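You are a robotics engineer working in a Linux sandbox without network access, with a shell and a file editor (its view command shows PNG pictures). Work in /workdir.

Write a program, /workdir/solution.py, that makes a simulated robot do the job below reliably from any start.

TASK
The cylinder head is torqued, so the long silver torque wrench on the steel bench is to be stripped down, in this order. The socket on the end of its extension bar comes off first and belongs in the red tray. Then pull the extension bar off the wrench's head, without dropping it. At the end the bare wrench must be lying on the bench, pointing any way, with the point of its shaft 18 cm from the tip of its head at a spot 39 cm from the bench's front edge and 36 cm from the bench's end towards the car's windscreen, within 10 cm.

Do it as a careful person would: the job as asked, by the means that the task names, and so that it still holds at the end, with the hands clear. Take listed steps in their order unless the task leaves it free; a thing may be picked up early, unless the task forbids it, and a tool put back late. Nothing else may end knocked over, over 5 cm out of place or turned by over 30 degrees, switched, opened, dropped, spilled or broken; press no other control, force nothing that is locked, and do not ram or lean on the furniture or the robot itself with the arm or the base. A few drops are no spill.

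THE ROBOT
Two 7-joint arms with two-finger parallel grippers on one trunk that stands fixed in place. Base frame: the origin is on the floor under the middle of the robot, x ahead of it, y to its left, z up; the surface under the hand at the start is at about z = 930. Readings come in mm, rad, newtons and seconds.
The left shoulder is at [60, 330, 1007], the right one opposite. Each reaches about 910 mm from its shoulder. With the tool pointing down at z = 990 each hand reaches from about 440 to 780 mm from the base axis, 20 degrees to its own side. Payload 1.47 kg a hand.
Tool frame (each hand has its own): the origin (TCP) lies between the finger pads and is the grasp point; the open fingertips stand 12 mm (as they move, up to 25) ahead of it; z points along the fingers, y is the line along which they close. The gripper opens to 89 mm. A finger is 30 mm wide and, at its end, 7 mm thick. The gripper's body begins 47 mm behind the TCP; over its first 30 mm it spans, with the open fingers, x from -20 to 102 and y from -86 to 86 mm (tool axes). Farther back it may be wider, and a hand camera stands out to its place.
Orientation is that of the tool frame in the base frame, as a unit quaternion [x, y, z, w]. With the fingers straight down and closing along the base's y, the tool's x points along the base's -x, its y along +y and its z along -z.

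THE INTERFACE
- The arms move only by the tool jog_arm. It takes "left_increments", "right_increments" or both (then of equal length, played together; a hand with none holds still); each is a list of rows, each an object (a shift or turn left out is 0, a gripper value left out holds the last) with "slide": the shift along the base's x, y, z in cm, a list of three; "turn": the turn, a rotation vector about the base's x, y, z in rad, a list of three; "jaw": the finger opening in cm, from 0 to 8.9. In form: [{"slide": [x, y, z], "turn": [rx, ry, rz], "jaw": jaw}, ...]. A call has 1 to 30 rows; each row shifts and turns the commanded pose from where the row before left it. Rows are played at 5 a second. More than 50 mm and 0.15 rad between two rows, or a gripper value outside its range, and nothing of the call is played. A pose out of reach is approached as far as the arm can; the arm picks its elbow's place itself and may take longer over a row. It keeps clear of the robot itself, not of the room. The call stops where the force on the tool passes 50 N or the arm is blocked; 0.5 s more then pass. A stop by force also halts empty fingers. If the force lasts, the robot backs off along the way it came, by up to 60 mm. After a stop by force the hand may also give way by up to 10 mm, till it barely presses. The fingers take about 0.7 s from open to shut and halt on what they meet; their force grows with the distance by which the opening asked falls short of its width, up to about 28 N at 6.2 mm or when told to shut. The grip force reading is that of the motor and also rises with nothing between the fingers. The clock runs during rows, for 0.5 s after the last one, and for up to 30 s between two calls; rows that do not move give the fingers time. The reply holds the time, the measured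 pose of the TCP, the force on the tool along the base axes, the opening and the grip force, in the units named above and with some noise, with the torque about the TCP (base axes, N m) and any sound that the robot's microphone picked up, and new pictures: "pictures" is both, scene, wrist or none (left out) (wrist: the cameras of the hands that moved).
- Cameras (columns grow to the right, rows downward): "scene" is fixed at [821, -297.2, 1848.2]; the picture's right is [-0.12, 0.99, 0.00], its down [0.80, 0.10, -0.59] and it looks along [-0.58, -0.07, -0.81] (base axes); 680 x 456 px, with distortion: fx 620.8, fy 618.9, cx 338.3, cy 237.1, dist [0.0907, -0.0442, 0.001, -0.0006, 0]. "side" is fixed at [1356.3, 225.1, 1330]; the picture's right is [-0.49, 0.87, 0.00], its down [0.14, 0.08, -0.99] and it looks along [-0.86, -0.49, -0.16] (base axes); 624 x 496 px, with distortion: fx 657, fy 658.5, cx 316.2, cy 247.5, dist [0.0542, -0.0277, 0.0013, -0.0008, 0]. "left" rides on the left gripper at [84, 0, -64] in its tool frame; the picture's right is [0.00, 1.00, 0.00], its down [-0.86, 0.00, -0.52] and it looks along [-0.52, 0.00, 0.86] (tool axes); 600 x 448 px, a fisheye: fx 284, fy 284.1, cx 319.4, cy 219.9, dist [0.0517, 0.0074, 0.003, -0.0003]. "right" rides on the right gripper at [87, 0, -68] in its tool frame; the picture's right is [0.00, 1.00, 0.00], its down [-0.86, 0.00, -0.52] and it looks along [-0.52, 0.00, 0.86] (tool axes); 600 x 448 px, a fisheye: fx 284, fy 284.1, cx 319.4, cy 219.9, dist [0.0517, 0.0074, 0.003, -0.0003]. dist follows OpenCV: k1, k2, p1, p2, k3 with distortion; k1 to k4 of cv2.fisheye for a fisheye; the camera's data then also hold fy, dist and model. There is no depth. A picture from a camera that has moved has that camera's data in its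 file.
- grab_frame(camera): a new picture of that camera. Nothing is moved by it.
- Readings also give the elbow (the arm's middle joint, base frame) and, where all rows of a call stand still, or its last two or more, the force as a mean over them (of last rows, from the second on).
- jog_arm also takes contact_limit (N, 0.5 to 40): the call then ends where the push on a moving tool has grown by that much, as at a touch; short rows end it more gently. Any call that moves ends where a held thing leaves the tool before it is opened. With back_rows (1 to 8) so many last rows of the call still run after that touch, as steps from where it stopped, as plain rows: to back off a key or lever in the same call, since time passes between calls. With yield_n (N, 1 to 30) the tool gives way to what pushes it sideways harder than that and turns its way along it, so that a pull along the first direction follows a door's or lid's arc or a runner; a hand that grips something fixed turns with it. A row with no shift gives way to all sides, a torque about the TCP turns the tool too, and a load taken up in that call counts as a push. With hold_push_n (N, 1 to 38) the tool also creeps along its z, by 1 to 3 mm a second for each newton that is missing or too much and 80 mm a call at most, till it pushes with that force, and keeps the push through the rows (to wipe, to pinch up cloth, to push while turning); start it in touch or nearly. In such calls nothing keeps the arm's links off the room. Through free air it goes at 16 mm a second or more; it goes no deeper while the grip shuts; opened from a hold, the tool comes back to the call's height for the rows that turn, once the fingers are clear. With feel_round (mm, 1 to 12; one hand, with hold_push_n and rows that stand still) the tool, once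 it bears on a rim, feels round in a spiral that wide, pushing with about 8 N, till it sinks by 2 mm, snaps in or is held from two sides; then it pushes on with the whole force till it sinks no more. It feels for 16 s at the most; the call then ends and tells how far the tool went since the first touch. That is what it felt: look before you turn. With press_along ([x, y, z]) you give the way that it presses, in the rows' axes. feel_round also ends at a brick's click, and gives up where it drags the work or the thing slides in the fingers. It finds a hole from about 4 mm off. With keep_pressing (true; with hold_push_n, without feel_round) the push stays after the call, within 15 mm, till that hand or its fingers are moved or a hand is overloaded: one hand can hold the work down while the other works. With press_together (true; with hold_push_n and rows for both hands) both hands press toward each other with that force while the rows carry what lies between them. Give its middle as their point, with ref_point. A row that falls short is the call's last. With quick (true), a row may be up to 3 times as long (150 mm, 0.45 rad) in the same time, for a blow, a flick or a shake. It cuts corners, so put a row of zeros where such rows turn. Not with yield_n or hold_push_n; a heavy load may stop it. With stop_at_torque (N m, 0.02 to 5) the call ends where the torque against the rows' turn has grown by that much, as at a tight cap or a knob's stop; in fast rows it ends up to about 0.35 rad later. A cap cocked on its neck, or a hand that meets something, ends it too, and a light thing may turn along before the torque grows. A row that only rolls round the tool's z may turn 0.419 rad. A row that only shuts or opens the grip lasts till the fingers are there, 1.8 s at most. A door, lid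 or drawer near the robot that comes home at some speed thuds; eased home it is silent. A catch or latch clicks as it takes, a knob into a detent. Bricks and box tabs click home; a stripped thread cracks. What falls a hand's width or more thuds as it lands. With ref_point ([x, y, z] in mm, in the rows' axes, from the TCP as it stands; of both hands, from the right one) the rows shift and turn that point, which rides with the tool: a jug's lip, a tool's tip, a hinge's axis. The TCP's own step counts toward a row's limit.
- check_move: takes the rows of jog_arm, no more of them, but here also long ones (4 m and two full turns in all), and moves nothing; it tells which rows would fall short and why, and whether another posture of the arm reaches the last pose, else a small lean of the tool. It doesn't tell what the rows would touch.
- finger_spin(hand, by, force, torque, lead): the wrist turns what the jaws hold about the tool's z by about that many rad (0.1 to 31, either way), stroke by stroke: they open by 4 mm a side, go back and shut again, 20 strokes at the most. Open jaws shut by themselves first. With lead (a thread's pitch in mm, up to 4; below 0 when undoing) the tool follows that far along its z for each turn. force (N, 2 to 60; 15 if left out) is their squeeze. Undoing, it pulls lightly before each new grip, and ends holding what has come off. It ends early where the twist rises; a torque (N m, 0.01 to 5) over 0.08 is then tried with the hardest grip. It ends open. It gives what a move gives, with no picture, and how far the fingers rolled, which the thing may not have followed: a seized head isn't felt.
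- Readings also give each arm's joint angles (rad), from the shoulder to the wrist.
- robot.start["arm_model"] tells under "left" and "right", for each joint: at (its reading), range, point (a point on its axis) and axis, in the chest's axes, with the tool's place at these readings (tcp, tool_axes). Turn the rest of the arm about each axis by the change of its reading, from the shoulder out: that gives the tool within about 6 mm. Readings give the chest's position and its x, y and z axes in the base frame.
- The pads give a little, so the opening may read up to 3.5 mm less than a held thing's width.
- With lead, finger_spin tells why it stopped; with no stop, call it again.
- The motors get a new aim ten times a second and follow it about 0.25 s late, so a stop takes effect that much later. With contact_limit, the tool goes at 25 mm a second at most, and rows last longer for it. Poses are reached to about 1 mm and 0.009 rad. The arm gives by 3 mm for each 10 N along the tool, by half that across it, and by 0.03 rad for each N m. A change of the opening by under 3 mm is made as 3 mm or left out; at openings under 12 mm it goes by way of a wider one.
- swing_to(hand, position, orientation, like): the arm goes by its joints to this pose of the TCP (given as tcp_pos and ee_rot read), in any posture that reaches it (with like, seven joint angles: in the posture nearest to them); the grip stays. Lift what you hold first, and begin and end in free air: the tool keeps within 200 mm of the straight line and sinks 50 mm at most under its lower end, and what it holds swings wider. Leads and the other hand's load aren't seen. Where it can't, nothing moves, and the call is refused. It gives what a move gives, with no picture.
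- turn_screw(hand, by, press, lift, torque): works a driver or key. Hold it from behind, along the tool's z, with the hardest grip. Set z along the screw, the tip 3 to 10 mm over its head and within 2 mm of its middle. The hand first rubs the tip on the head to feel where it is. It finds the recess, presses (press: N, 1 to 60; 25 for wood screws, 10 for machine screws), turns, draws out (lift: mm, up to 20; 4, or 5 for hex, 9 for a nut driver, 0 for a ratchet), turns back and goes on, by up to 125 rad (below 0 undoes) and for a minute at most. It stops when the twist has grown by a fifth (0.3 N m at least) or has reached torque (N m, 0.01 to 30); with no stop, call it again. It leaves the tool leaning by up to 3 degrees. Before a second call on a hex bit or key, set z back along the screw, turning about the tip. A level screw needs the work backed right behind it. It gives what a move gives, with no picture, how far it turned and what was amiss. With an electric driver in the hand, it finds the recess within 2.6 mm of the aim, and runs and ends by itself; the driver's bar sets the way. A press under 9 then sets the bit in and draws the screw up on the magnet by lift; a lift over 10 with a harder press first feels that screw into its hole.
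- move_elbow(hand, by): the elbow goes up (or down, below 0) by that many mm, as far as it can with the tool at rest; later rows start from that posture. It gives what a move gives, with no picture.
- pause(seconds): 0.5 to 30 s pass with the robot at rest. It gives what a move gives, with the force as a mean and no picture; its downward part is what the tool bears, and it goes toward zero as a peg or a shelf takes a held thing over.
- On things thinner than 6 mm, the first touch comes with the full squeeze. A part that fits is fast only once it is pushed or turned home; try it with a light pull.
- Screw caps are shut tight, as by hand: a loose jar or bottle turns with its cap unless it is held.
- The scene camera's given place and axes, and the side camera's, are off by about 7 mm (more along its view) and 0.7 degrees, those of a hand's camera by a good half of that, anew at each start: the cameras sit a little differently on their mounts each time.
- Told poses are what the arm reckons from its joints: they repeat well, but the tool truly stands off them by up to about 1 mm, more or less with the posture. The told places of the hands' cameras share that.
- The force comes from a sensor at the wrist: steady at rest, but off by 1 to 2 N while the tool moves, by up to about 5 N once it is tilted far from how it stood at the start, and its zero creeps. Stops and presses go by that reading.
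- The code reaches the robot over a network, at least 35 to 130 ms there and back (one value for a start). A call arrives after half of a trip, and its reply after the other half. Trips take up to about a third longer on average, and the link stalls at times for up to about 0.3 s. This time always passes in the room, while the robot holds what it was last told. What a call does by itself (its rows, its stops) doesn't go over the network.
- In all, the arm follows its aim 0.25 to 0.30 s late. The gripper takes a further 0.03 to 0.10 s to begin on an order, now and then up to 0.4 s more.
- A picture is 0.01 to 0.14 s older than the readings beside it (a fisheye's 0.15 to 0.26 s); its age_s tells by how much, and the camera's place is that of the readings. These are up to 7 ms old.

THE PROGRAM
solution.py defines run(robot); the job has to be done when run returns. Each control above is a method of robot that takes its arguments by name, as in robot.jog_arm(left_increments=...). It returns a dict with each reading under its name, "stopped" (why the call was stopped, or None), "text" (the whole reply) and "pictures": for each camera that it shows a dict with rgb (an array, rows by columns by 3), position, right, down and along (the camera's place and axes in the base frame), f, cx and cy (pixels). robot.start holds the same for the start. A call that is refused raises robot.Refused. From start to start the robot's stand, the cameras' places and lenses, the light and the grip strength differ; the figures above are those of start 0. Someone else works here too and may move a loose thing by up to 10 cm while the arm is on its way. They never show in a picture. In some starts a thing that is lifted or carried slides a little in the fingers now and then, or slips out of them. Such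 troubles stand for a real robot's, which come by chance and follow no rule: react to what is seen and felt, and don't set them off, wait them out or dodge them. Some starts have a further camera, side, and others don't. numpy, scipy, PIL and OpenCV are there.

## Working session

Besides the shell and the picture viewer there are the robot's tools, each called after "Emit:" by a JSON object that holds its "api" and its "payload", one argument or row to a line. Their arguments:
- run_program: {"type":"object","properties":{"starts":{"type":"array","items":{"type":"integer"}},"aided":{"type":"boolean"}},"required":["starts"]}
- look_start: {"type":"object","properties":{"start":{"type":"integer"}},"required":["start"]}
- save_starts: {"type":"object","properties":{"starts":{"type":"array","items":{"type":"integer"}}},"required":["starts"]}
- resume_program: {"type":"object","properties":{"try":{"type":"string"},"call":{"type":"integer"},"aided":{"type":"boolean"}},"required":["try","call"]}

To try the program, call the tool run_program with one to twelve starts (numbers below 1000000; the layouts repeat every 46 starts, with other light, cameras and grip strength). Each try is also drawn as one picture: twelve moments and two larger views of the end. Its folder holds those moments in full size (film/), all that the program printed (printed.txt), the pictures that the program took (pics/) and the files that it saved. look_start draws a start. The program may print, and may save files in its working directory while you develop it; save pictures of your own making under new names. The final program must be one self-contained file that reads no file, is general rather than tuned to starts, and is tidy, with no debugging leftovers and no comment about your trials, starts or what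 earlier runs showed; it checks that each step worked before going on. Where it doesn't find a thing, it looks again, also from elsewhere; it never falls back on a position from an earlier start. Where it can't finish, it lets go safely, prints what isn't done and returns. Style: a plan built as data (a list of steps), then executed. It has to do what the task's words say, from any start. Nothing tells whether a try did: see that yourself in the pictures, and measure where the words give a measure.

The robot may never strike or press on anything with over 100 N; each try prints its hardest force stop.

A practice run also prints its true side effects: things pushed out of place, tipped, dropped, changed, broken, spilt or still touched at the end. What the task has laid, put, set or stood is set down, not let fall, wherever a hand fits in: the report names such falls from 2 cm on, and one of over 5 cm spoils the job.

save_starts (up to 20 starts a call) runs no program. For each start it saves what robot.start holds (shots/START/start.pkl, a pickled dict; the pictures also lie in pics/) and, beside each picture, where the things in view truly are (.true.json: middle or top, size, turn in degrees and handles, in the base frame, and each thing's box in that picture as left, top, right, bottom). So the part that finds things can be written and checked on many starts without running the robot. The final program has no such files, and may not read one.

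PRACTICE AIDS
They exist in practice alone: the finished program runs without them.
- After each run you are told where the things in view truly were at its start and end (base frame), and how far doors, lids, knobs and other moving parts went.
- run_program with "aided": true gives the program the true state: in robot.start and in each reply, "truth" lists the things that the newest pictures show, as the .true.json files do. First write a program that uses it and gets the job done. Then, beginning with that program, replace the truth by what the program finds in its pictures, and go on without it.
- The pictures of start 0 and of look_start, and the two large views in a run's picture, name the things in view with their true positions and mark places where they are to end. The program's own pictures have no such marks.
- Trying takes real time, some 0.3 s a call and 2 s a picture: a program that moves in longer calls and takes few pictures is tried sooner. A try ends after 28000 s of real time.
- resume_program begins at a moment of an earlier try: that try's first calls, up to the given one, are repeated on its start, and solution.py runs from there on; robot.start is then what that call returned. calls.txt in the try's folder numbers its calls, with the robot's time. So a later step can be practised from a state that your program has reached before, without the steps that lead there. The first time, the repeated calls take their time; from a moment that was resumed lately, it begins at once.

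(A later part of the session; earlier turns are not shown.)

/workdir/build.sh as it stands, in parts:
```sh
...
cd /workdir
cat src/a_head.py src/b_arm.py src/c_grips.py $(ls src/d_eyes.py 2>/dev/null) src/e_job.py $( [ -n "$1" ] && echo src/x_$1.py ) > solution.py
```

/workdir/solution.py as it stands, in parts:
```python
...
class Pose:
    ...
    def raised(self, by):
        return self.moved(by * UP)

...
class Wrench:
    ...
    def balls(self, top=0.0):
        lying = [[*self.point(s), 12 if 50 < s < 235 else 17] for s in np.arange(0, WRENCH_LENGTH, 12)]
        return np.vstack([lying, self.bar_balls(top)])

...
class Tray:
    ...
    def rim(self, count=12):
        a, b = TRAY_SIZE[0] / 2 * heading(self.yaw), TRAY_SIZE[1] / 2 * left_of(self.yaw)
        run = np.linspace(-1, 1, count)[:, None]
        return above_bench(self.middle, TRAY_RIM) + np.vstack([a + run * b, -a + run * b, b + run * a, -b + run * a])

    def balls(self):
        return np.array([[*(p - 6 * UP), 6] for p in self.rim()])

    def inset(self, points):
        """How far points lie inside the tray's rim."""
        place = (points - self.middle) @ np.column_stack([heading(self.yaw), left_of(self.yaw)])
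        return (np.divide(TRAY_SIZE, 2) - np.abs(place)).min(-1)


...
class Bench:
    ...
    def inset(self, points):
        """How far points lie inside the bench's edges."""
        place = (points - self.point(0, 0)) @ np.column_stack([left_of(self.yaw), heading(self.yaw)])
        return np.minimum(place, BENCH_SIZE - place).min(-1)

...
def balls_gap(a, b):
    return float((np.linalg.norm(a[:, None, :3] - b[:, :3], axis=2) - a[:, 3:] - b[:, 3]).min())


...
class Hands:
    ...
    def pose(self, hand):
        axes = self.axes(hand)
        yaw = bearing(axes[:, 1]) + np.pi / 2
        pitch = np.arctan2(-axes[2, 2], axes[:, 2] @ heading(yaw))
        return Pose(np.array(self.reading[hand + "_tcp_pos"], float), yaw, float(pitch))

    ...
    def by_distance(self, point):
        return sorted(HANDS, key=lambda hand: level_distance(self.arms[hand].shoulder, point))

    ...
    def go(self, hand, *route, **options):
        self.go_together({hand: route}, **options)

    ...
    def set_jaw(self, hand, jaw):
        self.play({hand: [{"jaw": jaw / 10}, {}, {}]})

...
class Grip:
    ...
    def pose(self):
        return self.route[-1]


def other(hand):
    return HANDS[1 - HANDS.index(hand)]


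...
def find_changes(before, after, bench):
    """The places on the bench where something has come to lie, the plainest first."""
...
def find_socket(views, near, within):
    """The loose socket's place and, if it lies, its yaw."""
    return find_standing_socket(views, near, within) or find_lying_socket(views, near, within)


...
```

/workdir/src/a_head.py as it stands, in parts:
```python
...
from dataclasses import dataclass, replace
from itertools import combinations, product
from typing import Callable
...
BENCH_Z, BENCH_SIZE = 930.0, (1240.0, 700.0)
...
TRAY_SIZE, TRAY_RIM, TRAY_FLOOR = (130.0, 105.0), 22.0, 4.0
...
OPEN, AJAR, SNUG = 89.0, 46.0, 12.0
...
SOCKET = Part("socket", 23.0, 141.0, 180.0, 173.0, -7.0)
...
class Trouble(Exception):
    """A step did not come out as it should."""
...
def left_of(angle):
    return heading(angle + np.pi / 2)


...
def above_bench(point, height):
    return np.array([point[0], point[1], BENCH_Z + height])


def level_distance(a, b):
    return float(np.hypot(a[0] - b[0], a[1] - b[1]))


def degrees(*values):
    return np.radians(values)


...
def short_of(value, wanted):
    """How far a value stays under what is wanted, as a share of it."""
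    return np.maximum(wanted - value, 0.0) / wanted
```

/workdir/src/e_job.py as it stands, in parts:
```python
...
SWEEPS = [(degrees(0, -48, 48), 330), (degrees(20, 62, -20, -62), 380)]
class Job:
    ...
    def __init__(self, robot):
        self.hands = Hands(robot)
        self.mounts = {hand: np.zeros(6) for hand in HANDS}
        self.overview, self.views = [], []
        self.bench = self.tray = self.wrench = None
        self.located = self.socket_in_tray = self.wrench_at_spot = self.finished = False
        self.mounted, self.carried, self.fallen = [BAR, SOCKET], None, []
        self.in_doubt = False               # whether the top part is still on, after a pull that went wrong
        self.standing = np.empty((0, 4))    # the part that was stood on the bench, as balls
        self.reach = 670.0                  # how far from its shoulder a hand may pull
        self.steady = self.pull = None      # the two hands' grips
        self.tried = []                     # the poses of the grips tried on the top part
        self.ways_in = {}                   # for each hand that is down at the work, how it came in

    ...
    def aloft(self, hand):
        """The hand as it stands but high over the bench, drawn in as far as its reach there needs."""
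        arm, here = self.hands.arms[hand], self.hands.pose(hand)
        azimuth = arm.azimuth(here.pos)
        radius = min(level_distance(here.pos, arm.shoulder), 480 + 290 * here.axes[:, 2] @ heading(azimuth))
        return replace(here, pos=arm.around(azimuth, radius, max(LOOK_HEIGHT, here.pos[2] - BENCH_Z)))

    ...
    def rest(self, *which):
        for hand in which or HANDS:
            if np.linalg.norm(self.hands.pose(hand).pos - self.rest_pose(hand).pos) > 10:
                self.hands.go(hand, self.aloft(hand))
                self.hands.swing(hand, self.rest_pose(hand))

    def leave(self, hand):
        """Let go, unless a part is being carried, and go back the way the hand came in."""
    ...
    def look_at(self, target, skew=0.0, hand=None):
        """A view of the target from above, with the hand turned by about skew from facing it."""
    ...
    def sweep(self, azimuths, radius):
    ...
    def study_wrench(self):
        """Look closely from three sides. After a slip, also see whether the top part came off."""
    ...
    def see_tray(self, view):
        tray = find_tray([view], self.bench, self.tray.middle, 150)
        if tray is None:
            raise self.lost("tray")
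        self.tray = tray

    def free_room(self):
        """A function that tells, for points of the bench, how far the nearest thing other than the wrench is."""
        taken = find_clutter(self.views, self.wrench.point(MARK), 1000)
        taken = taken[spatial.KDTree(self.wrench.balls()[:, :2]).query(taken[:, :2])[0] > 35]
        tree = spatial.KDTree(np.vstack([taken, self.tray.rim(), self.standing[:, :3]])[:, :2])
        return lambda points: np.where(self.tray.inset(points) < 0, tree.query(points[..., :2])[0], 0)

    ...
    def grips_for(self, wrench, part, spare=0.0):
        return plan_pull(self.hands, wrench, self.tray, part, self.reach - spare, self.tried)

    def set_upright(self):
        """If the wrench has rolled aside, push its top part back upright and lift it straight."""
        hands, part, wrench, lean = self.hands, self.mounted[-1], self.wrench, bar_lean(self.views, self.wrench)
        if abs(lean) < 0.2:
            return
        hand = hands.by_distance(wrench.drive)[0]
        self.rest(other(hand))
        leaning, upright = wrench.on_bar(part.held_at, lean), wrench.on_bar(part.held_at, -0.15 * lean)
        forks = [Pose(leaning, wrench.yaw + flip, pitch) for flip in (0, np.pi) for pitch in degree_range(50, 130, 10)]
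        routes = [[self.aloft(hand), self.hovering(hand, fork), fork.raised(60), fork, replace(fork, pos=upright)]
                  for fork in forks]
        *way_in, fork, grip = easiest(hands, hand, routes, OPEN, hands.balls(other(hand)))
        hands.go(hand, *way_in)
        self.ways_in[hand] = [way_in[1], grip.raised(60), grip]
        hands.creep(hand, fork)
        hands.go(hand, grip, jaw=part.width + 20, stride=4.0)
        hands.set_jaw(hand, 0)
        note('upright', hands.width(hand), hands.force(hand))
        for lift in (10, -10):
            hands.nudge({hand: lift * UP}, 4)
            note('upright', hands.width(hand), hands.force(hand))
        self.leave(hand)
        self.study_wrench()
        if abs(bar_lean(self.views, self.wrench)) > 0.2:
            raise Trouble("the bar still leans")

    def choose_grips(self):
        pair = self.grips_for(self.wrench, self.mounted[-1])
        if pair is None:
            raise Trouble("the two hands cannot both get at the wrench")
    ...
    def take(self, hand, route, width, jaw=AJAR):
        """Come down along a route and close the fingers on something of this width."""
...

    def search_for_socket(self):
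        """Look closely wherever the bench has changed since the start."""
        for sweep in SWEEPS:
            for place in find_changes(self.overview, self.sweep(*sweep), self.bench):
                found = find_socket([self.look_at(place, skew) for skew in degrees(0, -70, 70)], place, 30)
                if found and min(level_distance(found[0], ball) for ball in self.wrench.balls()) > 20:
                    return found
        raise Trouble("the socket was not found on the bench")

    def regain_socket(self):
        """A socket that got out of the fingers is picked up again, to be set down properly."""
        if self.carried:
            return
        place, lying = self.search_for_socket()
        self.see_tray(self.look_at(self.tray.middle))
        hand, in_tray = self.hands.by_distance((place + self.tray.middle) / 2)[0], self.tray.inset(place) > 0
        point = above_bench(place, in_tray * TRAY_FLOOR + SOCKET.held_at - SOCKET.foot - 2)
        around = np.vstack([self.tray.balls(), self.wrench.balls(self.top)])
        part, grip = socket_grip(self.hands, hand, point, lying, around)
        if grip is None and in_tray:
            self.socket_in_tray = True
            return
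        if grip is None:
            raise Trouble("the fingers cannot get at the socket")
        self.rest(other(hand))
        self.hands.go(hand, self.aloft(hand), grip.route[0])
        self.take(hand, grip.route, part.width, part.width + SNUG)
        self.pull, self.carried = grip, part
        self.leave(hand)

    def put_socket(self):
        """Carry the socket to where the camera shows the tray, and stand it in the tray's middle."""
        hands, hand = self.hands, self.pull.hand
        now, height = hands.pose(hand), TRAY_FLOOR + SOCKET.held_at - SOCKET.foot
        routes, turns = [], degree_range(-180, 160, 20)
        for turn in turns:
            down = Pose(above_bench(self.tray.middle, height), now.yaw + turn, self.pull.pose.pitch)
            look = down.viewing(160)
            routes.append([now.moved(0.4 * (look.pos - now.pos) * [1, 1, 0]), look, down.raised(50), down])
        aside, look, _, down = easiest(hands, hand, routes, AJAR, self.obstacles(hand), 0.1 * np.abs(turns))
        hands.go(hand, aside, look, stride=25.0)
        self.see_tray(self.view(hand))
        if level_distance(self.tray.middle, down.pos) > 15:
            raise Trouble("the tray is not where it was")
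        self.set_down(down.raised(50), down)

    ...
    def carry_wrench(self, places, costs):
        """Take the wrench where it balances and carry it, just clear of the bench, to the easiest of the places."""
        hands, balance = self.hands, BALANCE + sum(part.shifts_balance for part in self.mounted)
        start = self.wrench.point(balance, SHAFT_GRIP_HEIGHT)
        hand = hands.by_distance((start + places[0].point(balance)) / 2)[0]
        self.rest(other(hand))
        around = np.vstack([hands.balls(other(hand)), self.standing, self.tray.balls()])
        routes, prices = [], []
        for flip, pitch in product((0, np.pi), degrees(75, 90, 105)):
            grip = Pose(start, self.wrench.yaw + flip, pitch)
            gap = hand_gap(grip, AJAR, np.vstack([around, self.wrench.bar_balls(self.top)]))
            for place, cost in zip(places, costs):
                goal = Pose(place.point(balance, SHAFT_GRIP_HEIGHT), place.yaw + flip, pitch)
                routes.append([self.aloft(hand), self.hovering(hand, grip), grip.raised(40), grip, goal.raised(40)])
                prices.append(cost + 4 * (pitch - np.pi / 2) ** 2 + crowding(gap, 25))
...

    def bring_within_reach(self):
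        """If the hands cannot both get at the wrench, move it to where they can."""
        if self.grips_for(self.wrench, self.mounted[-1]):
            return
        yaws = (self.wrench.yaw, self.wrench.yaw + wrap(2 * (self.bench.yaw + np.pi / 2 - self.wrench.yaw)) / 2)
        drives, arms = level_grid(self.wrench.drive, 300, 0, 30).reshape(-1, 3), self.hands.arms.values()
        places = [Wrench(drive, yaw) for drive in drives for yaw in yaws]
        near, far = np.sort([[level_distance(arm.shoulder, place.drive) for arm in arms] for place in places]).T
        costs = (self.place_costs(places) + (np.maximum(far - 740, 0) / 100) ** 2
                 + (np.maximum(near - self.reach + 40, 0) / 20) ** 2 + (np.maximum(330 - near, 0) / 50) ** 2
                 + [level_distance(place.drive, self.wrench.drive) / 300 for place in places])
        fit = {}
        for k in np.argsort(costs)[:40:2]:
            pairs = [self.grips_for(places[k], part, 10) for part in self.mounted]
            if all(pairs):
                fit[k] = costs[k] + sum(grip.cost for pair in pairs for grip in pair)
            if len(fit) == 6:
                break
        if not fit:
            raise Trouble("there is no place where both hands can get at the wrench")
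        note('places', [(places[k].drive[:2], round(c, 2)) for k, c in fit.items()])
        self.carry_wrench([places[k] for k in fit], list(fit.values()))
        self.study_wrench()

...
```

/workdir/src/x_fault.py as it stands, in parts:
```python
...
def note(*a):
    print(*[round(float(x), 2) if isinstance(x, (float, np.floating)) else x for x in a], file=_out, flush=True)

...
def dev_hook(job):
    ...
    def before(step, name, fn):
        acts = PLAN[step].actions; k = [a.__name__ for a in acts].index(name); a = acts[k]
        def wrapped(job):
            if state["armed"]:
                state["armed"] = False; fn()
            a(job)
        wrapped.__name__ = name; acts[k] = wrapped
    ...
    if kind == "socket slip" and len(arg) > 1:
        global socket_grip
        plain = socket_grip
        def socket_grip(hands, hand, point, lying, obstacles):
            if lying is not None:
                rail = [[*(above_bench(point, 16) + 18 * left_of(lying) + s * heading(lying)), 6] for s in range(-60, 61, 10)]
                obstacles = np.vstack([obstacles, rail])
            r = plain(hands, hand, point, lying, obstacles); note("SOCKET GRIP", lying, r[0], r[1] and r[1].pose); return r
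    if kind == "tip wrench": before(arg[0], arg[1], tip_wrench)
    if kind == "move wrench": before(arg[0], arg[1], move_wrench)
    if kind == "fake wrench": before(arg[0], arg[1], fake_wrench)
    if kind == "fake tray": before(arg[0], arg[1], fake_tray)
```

Emit:
{"api": "run_program", "payload": {
  "starts": [1,8,9,10,11,12],
  "aided": true
}}

```text
start 1: the program ran to its end; ended at 317 s after 179 calls; force stops 0; side effects: none; picture: runs/025_start1/film.png
truly, at the start (base frame, mm): extension bar middle [355.0, 495.0, 1024.0], turned -45.0 degrees; socket middle [356.0, 496.0, 1091.0], turned -45.0 degrees; red tray middle [357.0, 302.0, 941.0], turned -46.0 degrees; torque wrench middle [463.0, 386.0, 956.0], turned -45.0 degrees; steel bench middle top [601.0, 460.0, 930.0], turned -45.0 degrees
truly, at the end (base frame, mm): extension bar middle [233.0, 435.0, 992.0], turned -44.0 degrees; socket middle [358.0, 291.0, 945.0], turned -95.0 degrees; red tray middle [357.0, 302.0, 941.0], turned -46.0 degrees; torque wrench middle [595.0, 476.0, 956.0], turned -44.0 degrees; steel bench middle top [601.0, 460.0, 930.0], turned -45.0 degrees
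truly, parts that move: torque wrench grip turns from 0 (shut) to 2448 (open) degrees: 360 at the start, 360 to 360 on the way, 360 at the end
put_socket: the held thing left the tool
The socket has slipped out of the fingers.
Done.

start 8: the program ran to its end; ended at 341 s after 196 calls; force stops 0; side effects: none; picture: runs/025_start8/film.png
truly, at the start (base frame, mm): extension bar middle [601.0, 49.0, 1024.0], turned -90.0 degrees; socket middle [602.0, 49.0, 1091.0], turned -90.0 degrees; red tray middle [465.0, -90.0, 941.0], turned -90.0 degrees; torque wrench middle [600.0, -105.0, 956.0], turned -90.0 degrees; steel bench middle top [750.0, -150.0, 930.0], turned -90.0 degrees
truly, at the end (base frame, mm): extension bar middle [544.0, 172.0, 992.0], turned -82.0 degrees; socket middle [461.0, -79.0, 945.0], turned -81.0 degrees; red tray middle [465.0, -90.0, 941.0], turned -90.0 degrees; torque wrench middle [738.0, -141.0, 956.0], turned -102.0 degrees; steel bench middle top [750.0, -150.0, 930.0], turned -90.0 degrees
truly, parts that move: torque wrench grip turns from 0 (shut) to 2448 (open) degrees: 360 at the start, 359.9 to 360 on the way, 360 at the end
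put_socket: the held thing left the tool
The socket has slipped out of the fingers.
Done.

start 9: the program ran to its end; ended at 261 s after 175 calls; force stops 0; side effects: none; picture: runs/025_start9/film.png
truly, at the start (base frame, mm): extension bar middle [425.0, -426.0, 1024.0], turned -135.0 degrees; socket middle [425.0, -427.0, 1091.0], turned -135.0 degrees; red tray middle [230.0, -428.0, 941.0], turned -135.0 degrees; torque wrench middle [315.0, -534.0, 956.0], turned -135.0 degrees; steel bench middle top [389.0, -672.0, 930.0], turned -135.0 degrees
truly, at the end (base frame, mm): extension bar middle [427.0, -427.0, 1024.0], turned -135.0 degrees; socket middle [413.0, -377.0, 942.0], turned 6.0 degrees; red tray middle [230.0, -428.0, 941.0], turned -135.0 degrees; torque wrench middle [316.0, -534.0, 956.0], turned -135.0 degrees; steel bench middle top [389.0, -672.0, 930.0], turned -135.0 degrees
truly, parts that move: torque wrench grip turns from 0 (shut) to 2448 (open) degrees: 360 at the start, 360 to 360 on the way, 360 at the end
put_socket: the held thing left the tool
The socket has slipped out of the fingers.
regain_socket: the fingers cannot get at the socket
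regain_socket: the fingers cannot get at the socket
regain_socket: the fingers cannot get at the socket
regain_socket: the fingers cannot get at the socket
Not done: put the socket in the red tray; pull the extension bar off the wrench; lay the wrench at its spot; look the work over and take the hands clear

start 10: the program ran to its end; ended at 249 s after 176 calls; force stops 0; side effects: socket was dropped, not set down; picture: runs/025_start10/film.png
truly, at the start (base frame, mm): extension bar middle [355.0, 495.0, 1024.0], turned -45.0 degrees; socket middle [356.0, 496.0, 1091.0], turned -45.0 degrees; red tray middle [356.0, 305.0, 941.0], turned -47.0 degrees; torque wrench middle [463.0, 386.0, 956.0], turned -45.0 degrees; steel bench middle top [601.0, 460.0, 930.0], turned -45.0 degrees; cam bearing cap middle [558.0, 622.0, 941.0], turned -36.0 degrees; cam bearing cap middle [504.0, 688.0, 941.0], turned -59.0 degrees; cam bearing cap middle [626.0, 569.0, 941.0], turned -49.0 degrees; cam bearing cap middle [684.0, 507.0, 941.0], turned -28.0 degrees; torque wrench grip middle [633.0, 215.0, 947.0], turned to 360.0 degrees (shut 0.0, open 2448.0)
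truly, at the end (base frame, mm): extension bar middle [357.0, 498.0, 1024.0], turned -45.0 degrees; socket middle [349.0, 416.0, 942.0], turned 5.0 degrees; red tray middle [356.0, 305.0, 941.0], turned -47.0 degrees; torque wrench middle [464.0, 387.0, 956.0], turned -45.0 degrees; steel bench middle top [601.0, 460.0, 930.0], turned -45.0 degrees
truly, parts that move: torque wrench grip turns from 0 (shut) to 2448 (open) degrees: 360 at the start, 360 to 360 on the way, 360 at the end
put_socket: the held thing left the tool
The socket has slipped out of the fingers.
regain_socket: the fingers cannot get at the socket
regain_socket: the fingers cannot get at the socket
regain_socket: the fingers cannot get at the socket
regain_socket: the fingers cannot get at the socket
Not done: put the socket in the red tray; pull the extension bar off the wrench; lay the wrench at its spot; look the work over and take the hands clear

start 11: the program ran to its end; ended at 326 s after 191 calls; force stops 0; side effects: none; picture: runs/025_start11/film.png
truly, at the start (base frame, mm): extension bar middle [601.0, 49.0, 1024.0], turned -90.0 degrees; socket middle [602.0, 49.0, 1091.0], turned -90.0 degrees; red tray middle [465.0, -90.0, 941.0], turned -90.0 degrees; torque wrench middle [600.0, -105.0, 956.0], turned -90.0 degrees; steel bench middle top [750.0, -150.0, 930.0], turned -90.0 degrees
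truly, at the end (base frame, mm): extension bar middle [664.0, 170.0, 992.0], turned -79.0 degrees; socket middle [467.0, -92.0, 953.0], turned -96.0 degrees; red tray middle [465.0, -90.0, 941.0], turned -90.0 degrees; torque wrench middle [730.0, -144.0, 955.0], turned -91.0 degrees; steel bench middle top [750.0, -150.0, 930.0], turned -90.0 degrees
truly, parts that move: torque wrench grip turns from 0 (shut) to 2448 (open) degrees: 360 at the start, 360 to 360 on the way, 360 at the end
put_socket: the held thing left the tool
The socket has slipped out of the fingers.
Done.

start 12: the program ran to its end; ended at 324 s after 177 calls; force stops 0; side effects: none; picture: runs/025_start12/film.png
truly, at the start (base frame, mm): extension bar middle [425.0, -426.0, 1024.0], turned -135.0 degrees; socket middle [425.0, -427.0, 1091.0], turned -135.0 degrees; red tray middle [230.0, -428.0, 941.0], turned -135.0 degrees; torque wrench middle [315.0, -534.0, 956.0], turned -135.0 degrees; steel bench middle top [389.0, -672.0, 930.0], turned -135.0 degrees; cam bearing cap middle [551.0, -629.0, 941.0], turned -126.0 degrees
truly, at the end (base frame, mm): extension bar middle [364.0, -307.0, 992.0], turned -116.0 degrees; socket middle [230.0, -428.0, 953.0], turned 43.0 degrees; red tray middle [230.0, -428.0, 941.0], turned -135.0 degrees; torque wrench middle [409.0, -680.0, 956.0], turned -135.0 degrees; steel bench middle top [389.0, -672.0, 930.0], turned -135.0 degrees
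truly, parts that move: torque wrench grip turns from 0 (shut) to 2448 (open) degrees: 360 at the start, 360 to 360 on the way, 360 at the end
put_socket: the held thing left the tool
The socket has slipped out of the fingers.
pull_apart: the left hand did not get where it was sent
Done.
```

```bash
cd /workdir && for s in 1 8 9 10 11 12; do echo == $s; grep -v "pic \|pull \|leans" runs/025_start$s/dev.txt | sed 's/np.float64//g; s/foot=.*balance=-7.0//' | cut -c1-250 | awk '/SLIPPED/{f=1} f' | grep "SOCKET\|MOVED.*socket\|took\|set down\|out of reach\|grips" | head -9; done
```

```text
== 1
   MOVED 99.2 socket [356.0, 496.0, 1091.0] -> [262.0, 454.0, 941.0] -98.0 90
SOCKET GRIP 3.05 Part(name='socket', width=39.0, ) Pose(pos=array([261.63, 463.26, 960.  ]), yaw=(4.625122517784973), pitch=(1.8325957145940461))
took 38.0 [-0.5  0.3  0.1]
   MOVED 152.7 socket [262.0, 454.0, 941.0] -> [357.0, 288.0, 1071.0] -96.0 90
set down True [ 0.5  -0.01 -1.7 ] 38.0
   MOVED 166.8 socket [357.0, 288.0, 1071.0] -> [358.0, 291.0, 945.0] -95.0 90
-- 180 choose_grips
grips right [ 8. 31.] 0.61 left [ 90. 102.] 0.02
took 16.0 [1.2 0.  0.4]
== 8
   MOVED 109.8 socket [602.0, 49.0, 1091.0] -> [712.0, 251.0, 941.0] -39.0 90
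SOCKET GRIP 0.87 Part(name='socket', width=39.0, ) Pose(pos=array([721.11, 242.33, 960.  ]), yaw=(5.585053606381854), pitch=(0.7853981633974483))
took 38.0 [ 1.2 -0.3  3.4]
   MOVED 168.3 socket [712.0, 251.0, 941.0] -> [432.0, 86.0, 1072.0] -83.0 90
set down True [-0.12 -0.33 -2.3 ] 38.0
   MOVED 186.9 socket [432.0, 86.0, 1072.0] -> [461.0, -79.0, 945.0] -81.0 90
-- 204 choose_grips
grips right [57. 26.] 0.17 left [-45.  58.] 0.16
took 16.0 [ 0.3 -0.5  2. ]
== 9
   MOVED 101.4 socket [425.0, -427.0, 1091.0] -> [413.0, -377.0, 942.0] 6.0 90
SOCKET GRIP 1.75 None None
SOCKET GRIP 1.75 None None
SOCKET GRIP 1.75 None None
SOCKET GRIP 1.75 None None
== 10
   MOVED 97.1 socket [356.0, 496.0, 1091.0] -> [349.0, 416.0, 942.0] 5.0 90
SOCKET GRIP 1.57 None None
SOCKET GRIP 1.57 None None
SOCKET GRIP 1.57 None None
SOCKET GRIP 1.57 None None
== 11
   MOVED 98.3 socket [602.0, 49.0, 1091.0] -> [451.0, 256.0, 949.0] -97.0 0
SOCKET GRIP None Part(name='socket', width=23.0, ) Pose(pos=array([451., 255., 960.]), yaw=(1.3089969389957472), pitch=(1.5707963267948966))
took 23.2 [ 0.4  0.3 -0.2]
   MOVED 157.9 socket [451.0, 256.0, 949.0] -> [460.0, -121.0, 1077.0] -97.0 0
set down True [-0.42 -0.59 -1.  ] 23.2
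   MOVED 175.7 socket [460.0, -121.0, 1077.0] -> [467.0, -92.0, 953.0] -96.0 0
-- 192 choose_grips
grips right [57. 26.] 0.17 left [-30.  66.] 0.11
took 16.4 [-1.4  0.6 -0.1]
== 12
   MOVED 102.6 socket [425.0, -427.0, 1091.0] -> [360.0, -415.0, 949.0] -135.0 0
SOCKET GRIP None Part(name='socket', width=23.0, ) Pose(pos=array([ 360.17, -413.96,  960.  ]), yaw=(5.235987755982989), pitch=(1.3089969389957472))
took 23.1 [0.3 0.2 0.5]
   MOVED 158.0 socket [360.0, -415.0, 949.0] -> [261.0, -484.0, 1078.0] 44.0 0
set down True [ 0.25 -0.14 -1.2 ] 22.9
   MOVED 174.4 socket [261.0, -484.0, 1078.0] -> [230.0, -428.0, 953.0] 43.0 0
-- 187 choose_grips
grips left [18. 26.] 0.23 right [ 30. 102.] 0.02
took 16.5 [ 0. -1.  1.]
```

```bash
cd /workdir && python3 - <<'E'
p='src/e_job.py'; s=open(p).read()
s=s.replace('''        self.reach = 670.0 ''','''        self.stray = np.empty((0, 4))       # the socket while it lies astray, as a ball
        self.reach = 670.0 ''')
old=s[s.index('    def search_for_socket(self):'):s.index('    def put_socket(self):')]
new='''    def search_for_socket(self):
        """Look closely where the socket was last seen, then wherever the bench has changed since the start."""
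        changes = (place for sweep in SWEEPS for place in find_changes(self.overview, self.sweep(*sweep), self.bench))
        for place in chain(self.stray[:, :3], changes):
            found = find_socket([self.look_at(place, skew) for skew in degrees(0, -70, 70)], place, 30)
            if found and min(level_distance(found[0], ball) for ball in self.wrench.balls()) > 20:
                self.stray = np.array([[*above_bench(found[0], 20), 20]])
                return found
        raise Trouble("the socket was not found on the bench")

    def regain_socket(self):
        """A socket that got out of the fingers is picked up again, to be set down properly."""
        if self.carried:
            return
        place, lying = self.search_for_socket()
        self.see_tray(self.look_at(self.tray.middle))
        hand, in_tray = self.hands.by_distance((place + self.tray.middle) / 2)[0], self.tray.inset(place) > 0
        point = above_bench(place, in_tray * TRAY_FLOOR + SOCKET.held_at - SOCKET.foot - 2)
        around = np.vstack([self.tray.balls(), self.wrench.balls(self.top)])
        part, grip = socket_grip(self.hands, hand, point, lying, around)
        if grip is None and in_tray:
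            self.socket_in_tray = True
            return
        if grip is None:
            if balls_gap(self.stray, self.wrench.balls()) < 80:
                self.study_wrench()
                self.shift_wrench()
            raise Trouble("the fingers had no room to get at the socket")
        self.rest(other(hand))
        self.hands.go(hand, self.aloft(hand), grip.route[0])
        self.take(hand, grip.route, part.width, part.width + SNUG)
        self.pull, self.carried, self.stray = grip, part, self.stray[:0]
        self.leave(hand)

'''
s=s.replace(old,new)
s=s.replace('''self.tray.rim(), self.standing[:, :3]])[:, :2])''','''self.tray.rim(), self.standing[:, :3], self.stray[:, :3]])[:, :2])''')
s=s.replace('''around = np.vstack([hands.balls(other(hand)), self.standing, self.tray.balls()])''','''around = np.vstack([hands.balls(other(hand)), self.standing, self.stray, self.tray.balls()])''')
s=s.replace('''    def bring_within_reach(self):
        """If the hands cannot both get at the wrench, move it to where they can."""
        if self.grips_for(self.wrench, self.mounted[-1]):
            return
''','''    def shift_wrench(self):
        """Move the wrench to where both hands can get at it, with its bar well away from a stray socket."""
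''')
s=s.replace('''                 + [level_distance(place.drive, self.wrench.drive) / 300 for place in places])
        fit = {}''','''                 + [level_distance(place.drive, self.wrench.drive) / 300 for place in places])
        for ball in self.stray:
            costs += [12 * short_of(level_distance(place.drive, ball), 150) ** 2 for place in places]
        fit = {}''')
s=s.replace('''        self.study_wrench()

    def lay_wrench_at_spot(self):''','''        self.study_wrench()

    def bring_within_reach(self):
        if not self.grips_for(self.wrench, self.mounted[-1]):
            self.shift_wrench()

    def lay_wrench_at_spot(self):''')
open(p,'w').write(s)
p='src/a_head.py'; s=open(p).read()
s=s.replace('import combinations, product','import chain, combinations, product'); open(p,'w').write(s)
p='src/x_fault.py'; s=open(p).read()
s=s.replace('''    if kind == "tip wrench": before''','''    def lay_socket():
        hand = job.pull.hand; now = hands.pose(hand); w = job.wrench
        spot = w.point(arg[0], 0) + arg[1] * left_of(w.yaw)
        # release the socket just over a spot beside the wrench, from high enough to clear the bar
        hands.go(hand, replace(now, pos=above_bench(spot, now.pos[2] - BENCH_Z)), stride=10.)
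        hands.go(hand, hands.pose(hand).raised(-arg[2]), stride=10.)
        hands.set_jaw(hand, 40); hands.go(hand, hands.pose(hand).raised(arg[2])); hands.set_jaw(hand, 0); note("SLIPPED")
        raise Trouble("laid by dev")
    if kind == "lay socket": before(2, "put_socket", lay_socket)
    if kind == "tip wrench": before''')
open(p,'w').write(s)
E
grep -n "stray" src/e_job.py | cut -c1-140; awk 'length>120' src/[a-e]_*.py
cat > faults.txt <<'E'
{0:("socket slip",0.4,1),9:("socket slip",0.5,1),7:("socket slip",0.3),10:("socket slip",0.55,1),
 3:("lay socket",30,40,75),6:("lay socket",60,-35,75),1:("lay socket",40,-40,75),4:("lay socket",20,45,75),2:("lay socket",30,-40,60),5:("lay socket",50,35,60)}
E
./build.sh fault && python3 -c "import ast;compile(open('solution.py').read(),'s','exec')" && echo ok
```

```text
20:        self.stray = np.empty((0, 4))       # the socket while it lies astray, as a ball
160:        tree = spatial.KDTree(np.vstack([taken, self.tray.rim(), self.standing[:, :3], self.stray[:, :3]])[:, :2])
285:        for place in chain(self.stray[:, :3], changes):
288:                self.stray = np.array([[*above_bench(found[0], 20), 20]])
306:            if balls_gap(self.stray, self.wrench.balls()) < 80:
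313:        self.pull, self.carried, self.stray = grip, part, self.stray[:0]
375:        around = np.vstack([hands.balls(other(hand)), self.standing, self.stray, self.tray.balls()])
404:        """Move the wrench to where both hands can get at it, with its bar well away from a stray socket."""
412:        for ball in self.stray:
ok
```

Emit:
{"api": "run_program", "payload": {
  "starts": [0,1,2,3,4,5,6,7,9,10],
  "aided": true
}}

```text
start 0: the program ran to its end; ended at 364 s after 190 calls; force stops 0; side effects: plug tray is still touched; picture: runs/026_start0/film.png
truly, at the start (base frame, mm): extension bar middle [425.0, -426.0, 1024.0], turned -135.0 degrees; socket middle [425.0, -427.0, 1091.0], turned -135.0 degrees; red tray middle [230.0, -428.0, 941.0], turned -135.0 degrees; torque wrench middle [315.0, -534.0, 956.0], turned -135.0 degrees; steel bench middle top [389.0, -672.0, 930.0], turned -135.0 degrees; cam bearing cap middle [551.0, -629.0, 941.0], turned -126.0 degrees; cam bearing cap middle [499.0, -696.0, 941.0], turned -139.0 degrees; cam bearing cap middle [617.0, -575.0, 941.0], turned -149.0 degrees; cam bearing cap middle [436.0, -754.0, 941.0], turned -118.0 degrees; torque wrench grip middle [145.0, -704.0, 947.0], turned to 360.0 degrees (shut 0.0, open 2448.0)
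truly, at the end (base frame, mm): extension bar middle [489.0, -371.0, 1024.0], turned -135.0 degrees; socket middle [316.0, -456.0, 941.0], turned -78.0 degrees; red tray middle [237.0, -431.0, 941.0], turned -136.0 degrees; torque wrench middle [380.0, -479.0, 956.0], turned -135.0 degrees; steel bench middle top [389.0, -672.0, 930.0], turned -135.0 degrees
truly, parts that move: torque wrench grip turns from 0 (shut) to 2448 (open) degrees: 360 at the start, 360 to 360 on the way, 360 at the end
put_socket: the held thing left the tool
The socket has slipped out of the fingers.
regain_socket: the fingers had no room to get at the socket
regain_socket: the fingers had no room to get at the socket
regain_socket: stopped in row 6 (right hand): the arm was blocked (upper arm on something outside); the commanded pose is now the measured one
regain_socket: the right hand has no clear way there
rest: stopped in row 16 (right hand): the arm was blocked (upper arm on something outside); the commanded pose is now the measured one
Not done: put the socket in the red tray; pull the extension bar off the wrench; lay the wrench at its spot; look the work over and take the hands clear

start 1: the program ran to its end; ended at 313 s after 179 calls; force stops 0; side effects: none; picture: runs/026_start1/film.png
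truly, at the start (base frame, mm): extension bar middle [355.0, 495.0, 1024.0], turned -45.0 degrees; socket middle [356.0, 496.0, 1091.0], turned -45.0 degrees; red tray middle [357.0, 302.0, 941.0], turned -46.0 degrees; torque wrench middle [463.0, 386.0, 956.0], turned -45.0 degrees; steel bench middle top [601.0, 460.0, 930.0], turned -45.0 degrees
truly, at the end (base frame, mm): extension bar middle [233.0, 437.0, 992.0], turned -44.0 degrees; socket middle [356.0, 305.0, 953.0], turned -24.0 degrees; red tray middle [357.0, 302.0, 941.0], turned -46.0 degrees; torque wrench middle [594.0, 475.0, 956.0], turned -44.0 degrees; steel bench middle top [601.0, 460.0, 930.0], turned -45.0 degrees
truly, parts that move: torque wrench grip turns from 0 (shut) to 2448 (open) degrees: 360 at the start, 360 to 360 on the way, 360 at the end
put_socket: laid by dev
The socket has slipped out of the fingers.
Done.

start 2: the program ran to its end; ended at 333 s after 190 calls; force stops 0; side effects: none; picture: runs/026_start2/film.png
truly, at the start (base frame, mm): extension bar middle [601.0, 49.0, 1024.0], turned -90.0 degrees; socket middle [602.0, 49.0, 1091.0], turned -90.0 degrees; red tray middle [465.0, -90.0, 941.0], turned -90.0 degrees; torque wrench middle [600.0, -105.0, 956.0], turned -90.0 degrees; steel bench middle top [750.0, -150.0, 930.0], turned -90.0 degrees; torque wrench grip middle [600.0, -346.0, 947.0], turned to 360.0 degrees (shut 0.0, open 2448.0)
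truly, at the end (base frame, mm): extension bar middle [546.0, 170.0, 992.0], turned -81.0 degrees; socket middle [465.0, -91.0, 946.0], turned -159.0 degrees; red tray middle [465.0, -90.0, 941.0], turned -90.0 degrees; torque wrench middle [733.0, -150.0, 956.0], turned -103.0 degrees; steel bench middle top [750.0, -150.0, 930.0], turned -90.0 degrees
truly, parts that move: torque wrench grip turns from 0 (shut) to 2448 (open) degrees: 360 at the start, 360 to 360.1 on the way, 360.1 at the end
put_socket: laid by dev
The socket has slipped out of the fingers.
Done.

start 3: the program ran to its end; ended at 332 s after 180 calls; force stops 0; side effects: none; picture: runs/026_start3/film.png
truly, at the start (base frame, mm): extension bar middle [425.0, -426.0, 1024.0], turned -135.0 degrees; socket middle [425.0, -427.0, 1091.0], turned -135.0 degrees; red tray middle [230.0, -428.0, 941.0], turned -135.0 degrees; torque wrench middle [315.0, -534.0, 956.0], turned -135.0 degrees; steel bench middle top [389.0, -672.0, 930.0], turned -135.0 degrees
truly, at the end (base frame, mm): extension bar middle [365.0, -305.0, 992.0], turned -116.0 degrees; socket middle [230.0, -426.0, 946.0], turned 180.0 degrees; red tray middle [230.0, -428.0, 941.0], turned -135.0 degrees; torque wrench middle [405.0, -669.0, 956.0], turned -136.0 degrees; steel bench middle top [389.0, -672.0, 930.0], turned -135.0 degrees
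truly, parts that move: torque wrench grip turns from 0 (shut) to 2448 (open) degrees: 360 at the start, 360 to 360 on the way, 360 at the end
put_socket: laid by dev
The socket has slipped out of the fingers.
pull_apart: the left hand did not get where it was sent
Done.

start 4: the program ran to its end; ended at 309 s after 179 calls; force stops 0; side effects: none; picture: runs/026_start4/film.png
truly, at the start (base frame, mm): extension bar middle [355.0, 495.0, 1024.0], turned -45.0 degrees; socket middle [356.0, 496.0, 1091.0], turned -45.0 degrees; red tray middle [358.0, 302.0, 941.0], turned -46.0 degrees; torque wrench middle [463.0, 386.0, 956.0], turned -45.0 degrees; steel bench middle top [601.0, 460.0, 930.0], turned -45.0 degrees
truly, at the end (base frame, mm): extension bar middle [236.0, 438.0, 992.0], turned -44.0 degrees; socket middle [356.0, 295.0, 953.0], turned -45.0 degrees; red tray middle [358.0, 302.0, 941.0], turned -46.0 degrees; torque wrench middle [600.0, 444.0, 956.0], turned -57.0 degrees; steel bench middle top [601.0, 460.0, 930.0], turned -45.0 degrees
truly, parts that move: torque wrench grip turns from 0 (shut) to 2448 (open) degrees: 360 at the start, 360 to 360 on the way, 360 at the end
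put_socket: laid by dev
The socket has slipped out of the fingers.
Done.

start 5: the program ran to its end; ended at 430 s after 241 calls; force stops 0; side effects: none; picture: runs/026_start5/film.png
truly, at the start (base frame, mm): extension bar middle [601.0, 49.0, 1024.0], turned -90.0 degrees; socket middle [602.0, 49.0, 1091.0], turned -90.0 degrees; red tray middle [465.0, -90.0, 941.0], turned -90.0 degrees; torque wrench middle [600.0, -105.0, 956.0], turned -90.0 degrees; steel bench middle top [750.0, -150.0, 930.0], turned -90.0 degrees; torque wrench grip middle [600.0, -346.0, 947.0], turned to 360.0 degrees (shut 0.0, open 2448.0)
truly, at the end (base frame, mm): extension bar middle [516.0, 319.0, 992.0], turned -77.0 degrees; socket middle [464.0, -101.0, 945.0], turned 155.0 degrees; red tray middle [465.0, -90.0, 941.0], turned -90.0 degrees; torque wrench middle [718.0, -145.0, 956.0], turned -90.0 degrees; steel bench middle top [750.0, -150.0, 930.0], turned -90.0 degrees
truly, parts that move: torque wrench grip turns from 0 (shut) to 2448 (open) degrees: 360 at the start, 360 to 360.1 on the way, 360.1 at the end
put_socket: laid by dev
The socket has slipped out of the fingers.
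regain_socket: the fingers had no room to get at the socket
Done.

start 6: the program ran to its end; ended at 318 s after 181 calls; force stops 0; side effects: none; picture: runs/026_start6/film.png
truly, at the start (base frame, mm): extension bar middle [425.0, -426.0, 1024.0], turned -135.0 degrees; socket middle [425.0, -427.0, 1091.0], turned -135.0 degrees; red tray middle [230.0, -428.0, 941.0], turned -135.0 degrees; torque wrench middle [315.0, -534.0, 956.0], turned -135.0 degrees; steel bench middle top [389.0, -672.0, 930.0], turned -135.0 degrees
truly, at the end (base frame, mm): extension bar middle [365.0, -309.0, 992.0], turned -116.0 degrees; socket middle [240.0, -435.0, 953.0], turned -138.0 degrees; red tray middle [230.0, -428.0, 941.0], turned -135.0 degrees; torque wrench middle [405.0, -688.0, 956.0], turned -135.0 degrees; steel bench middle top [389.0, -672.0, 930.0], turned -135.0 degrees
truly, parts that move: torque wrench grip turns from 0 (shut) to 2448 (open) degrees: 360 at the start, 360 to 360 on the way, 360 at the end
put_socket: laid by dev
The socket has slipped out of the fingers.
Done.

start 7: the program ran to its end; ended at 314 s after 178 calls; force stops 0; side effects: none; picture: runs/026_start7/film.png
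truly, at the start (base frame, mm): extension bar middle [355.0, 495.0, 1024.0], turned -45.0 degrees; socket middle [356.0, 496.0, 1091.0], turned -45.0 degrees; red tray middle [355.0, 306.0, 941.0], turned -47.0 degrees; torque wrench middle [463.0, 386.0, 956.0], turned -45.0 degrees; steel bench middle top [601.0, 460.0, 930.0], turned -45.0 degrees
truly, at the end (base frame, mm): extension bar middle [234.0, 436.0, 992.0], turned -43.0 degrees; socket middle [356.0, 308.0, 945.0], turned 145.0 degrees; red tray middle [355.0, 306.0, 941.0], turned -47.0 degrees; torque wrench middle [603.0, 485.0, 956.0], turned -45.0 degrees; steel bench middle top [601.0, 460.0, 930.0], turned -45.0 degrees
truly, parts that move: torque wrench grip turns from 0 (shut) to 2448 (open) degrees: 360 at the start, 360 to 360 on the way, 360 at the end
put_socket: the held thing left the tool
The socket has slipped out of the fingers.
Done.

start 9: the program ran to its end; ended at 325 s after 187 calls; force stops 0; side effects: none; picture: runs/026_start9/film.png
truly, at the start (base frame, mm): extension bar middle [425.0, -426.0, 1024.0], turned -135.0 degrees; socket middle [425.0, -427.0, 1091.0], turned -135.0 degrees; red tray middle [230.0, -428.0, 941.0], turned -135.0 degrees; torque wrench middle [315.0, -534.0, 956.0], turned -135.0 degrees; steel bench middle top [389.0, -672.0, 930.0], turned -135.0 degrees
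truly, at the end (base frame, mm): extension bar middle [366.0, -308.0, 992.0], turned -116.0 degrees; socket middle [229.0, -440.0, 945.0], turned -95.0 degrees; red tray middle [228.0, -428.0, 941.0], turned -135.0 degrees; torque wrench middle [410.0, -670.0, 956.0], turned -136.0 degrees; steel bench middle top [389.0, -672.0, 930.0], turned -135.0 degrees
truly, parts that move: torque wrench grip turns from 0 (shut) to 2448 (open) degrees: 360 at the start, 359.8 to 360 on the way, 359.9 at the end
put_socket: the held thing left the tool
The socket has slipped out of the fingers.
pull_apart: the left hand did not get where it was sent
Done.

start 10: the program ran to its end; ended at 286 s after 172 calls; force stops 0; side effects: none; picture: runs/026_start10/film.png
truly, at the start (base frame, mm): extension bar middle [355.0, 495.0, 1024.0], turned -45.0 degrees; socket middle [356.0, 496.0, 1091.0], turned -45.0 degrees; red tray middle [356.0, 305.0, 941.0], turned -47.0 degrees; torque wrench middle [463.0, 386.0, 956.0], turned -45.0 degrees; steel bench middle top [601.0, 460.0, 930.0], turned -45.0 degrees; cam bearing cap middle [558.0, 622.0, 941.0], turned -36.0 degrees; cam bearing cap middle [504.0, 688.0, 941.0], turned -59.0 degrees; cam bearing cap middle [626.0, 569.0, 941.0], turned -49.0 degrees; cam bearing cap middle [684.0, 507.0, 941.0], turned -28.0 degrees; torque wrench grip middle [633.0, 215.0, 947.0], turned to 360.0 degrees (shut 0.0, open 2448.0)
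truly, at the end (base frame, mm): extension bar middle [236.0, 438.0, 992.0], turned -44.0 degrees; socket middle [401.0, 280.0, 945.0], turned -48.0 degrees; red tray middle [356.0, 307.0, 941.0], turned -48.0 degrees; torque wrench middle [596.0, 446.0, 956.0], turned -57.0 degrees; steel bench middle top [601.0, 460.0, 930.0], turned -45.0 degrees
truly, parts that move: torque wrench grip turns from 0 (shut) to 2448 (open) degrees: 360 at the start, 360 to 360 on the way, 360 at the end
put_socket: the held thing left the tool
The socket has slipped out of the fingers.
Done.
```

```bash
cd /workdir && grep -v "pull \|leans" runs/026_start0/dev.txt | sed 's/np.float64//g; s/foot=.*balance=-7.0//' | cut -c1-330 | awk '/SLIPPED/{f=1} f' | grep -v "^change" | tail -45; tail -25 runs/026_start0/calls.txt | cut -c1-250; ls runs/026_start0/film
```

```text
   pic 34 right
shaft 0.98
wrench 0.46 [ 518.07 -368.95] -134.97
places [(array([ 488.07, -368.95]), (1.16)), (array([ 458.07, -398.95]), (1.45)), (array([ 488.07, -398.95]), (1.47)), (array([ 518.07, -368.95]), (1.69)), (array([ 458.07, -428.95]), (1.9)), (array([ 488.07, -428.95]), (2.34))]
carry right [ 403.59 -483.56  959.  ] [ 373.59 -483.56  999.  ] [405.03 405.03  90.  ]
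   pic 35 right
unmoved 1.0
took 21.2 [-0.3  0.2 -0.5]
   REPLY 270 ["stopped in row 11 (right hand): the force on the tool changed by as much as was asked; the commanded pose now lies on the row's line, as far along as the tool got"] {'right': (array([ 374.9, -483.8,  959.6]), 21.2)}
lowered [ 374.9 -483.8  959.6] [ -0.9   0.3 -12.2]
   MOVED 278.6 extension bar [518.0, -369.0, 1024.0] -> [489.0, -371.0, 1024.0] -135.0 1
   MOVED 278.6 torque wrench [408.0, -478.0, 956.0] -> [380.0, -479.0, 956.0] -135.0 1
   pic 36 right
   pic 37 right
   pic 38 right
shaft 1.05
wrench 0.49 [ 490.35 -371.44] -135.03
-- 288 back_off
-- 288 regain_socket
   pic 39 right
   pic 40 right
   pic 41 right
standing 0.23
lying 0.57 [ 313.67 -444.45  947.  ] 0.0
   pic 42 right
tray 1.7
SOCKET GRIP 0.0 None None
   pic 43 right
   pic 44 right
   pic 45 right
shaft 1.05
wrench 0.48 [ 488.17 -370.6 ] -134.69
places [(array([ 458.17, -400.6 ]), (1.26)), (array([ 488.17, -370.6 ]), (1.56)), (array([ 518.17, -340.6 ]), (1.54)), (array([ 518.17, -340.6 ]), (1.56)), (array([ 458.17, -430.6 ]), (1.87)), (array([ 488.17, -430.6 ]), (2.38))]
carry right [ 374.25 -485.77  959.  ] [ 344.25 -515.77  999.  ] [405.31 405.31  75.  ]
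   pic 46 right
unmoved 1.58
   REPLY 350 ['stopped in row 6 (right hand): the arm was blocked (upper arm on something outside); the commanded pose is now the measured one'] {'right': (array([ 372. , -483. ,  972.9]), 46.0)}
-- 350 back_off
-- 353 regain_socket
   pic 47 right
   pic 48 right
-- 360 back_off
-- 360 back_off
-- 360 rest
   REPLY 364 ['stopped in row 16 (right hand): the arm was blocked (upper arm on something outside); the commanded pose is now the measured one'] {'right': (array([  51.7, -241. , 1239.6]), 88.4)}
166 307.6 s pause
167 307.7 s grab_frame
168 309.4 s jog_arm
169 310.5 s pause
170 310.5 s grab_frame
171 312.6 s jog_arm
172 313.7 s pause
173 313.7 s grab_frame
174 317.2 s jog_arm
175 318.3 s pause
176 318.3 s grab_frame
177 344.2 s jog_arm
178 345.3 s pause
179 345.3 s grab_frame
180 346.9 s jog_arm
181 350.1 s jog_arm
182 351.2 s jog_arm
183 352.6 s jog_arm
184 356.2 s jog_arm
185 357.2 s pause
186 357.3 s grab_frame
187 358.8 s jog_arm
188 359.8 s pause
189 359.9 s grab_frame
190 364.5 s jog_arm
00_0s.png
01_18s.png
02_39s.png
03_62s.png
04_77s.png
05_98s.png
06_129s.png
07_173s.png
08_207s.png
09_258s.png
10_303s.png
11_364s.png
```

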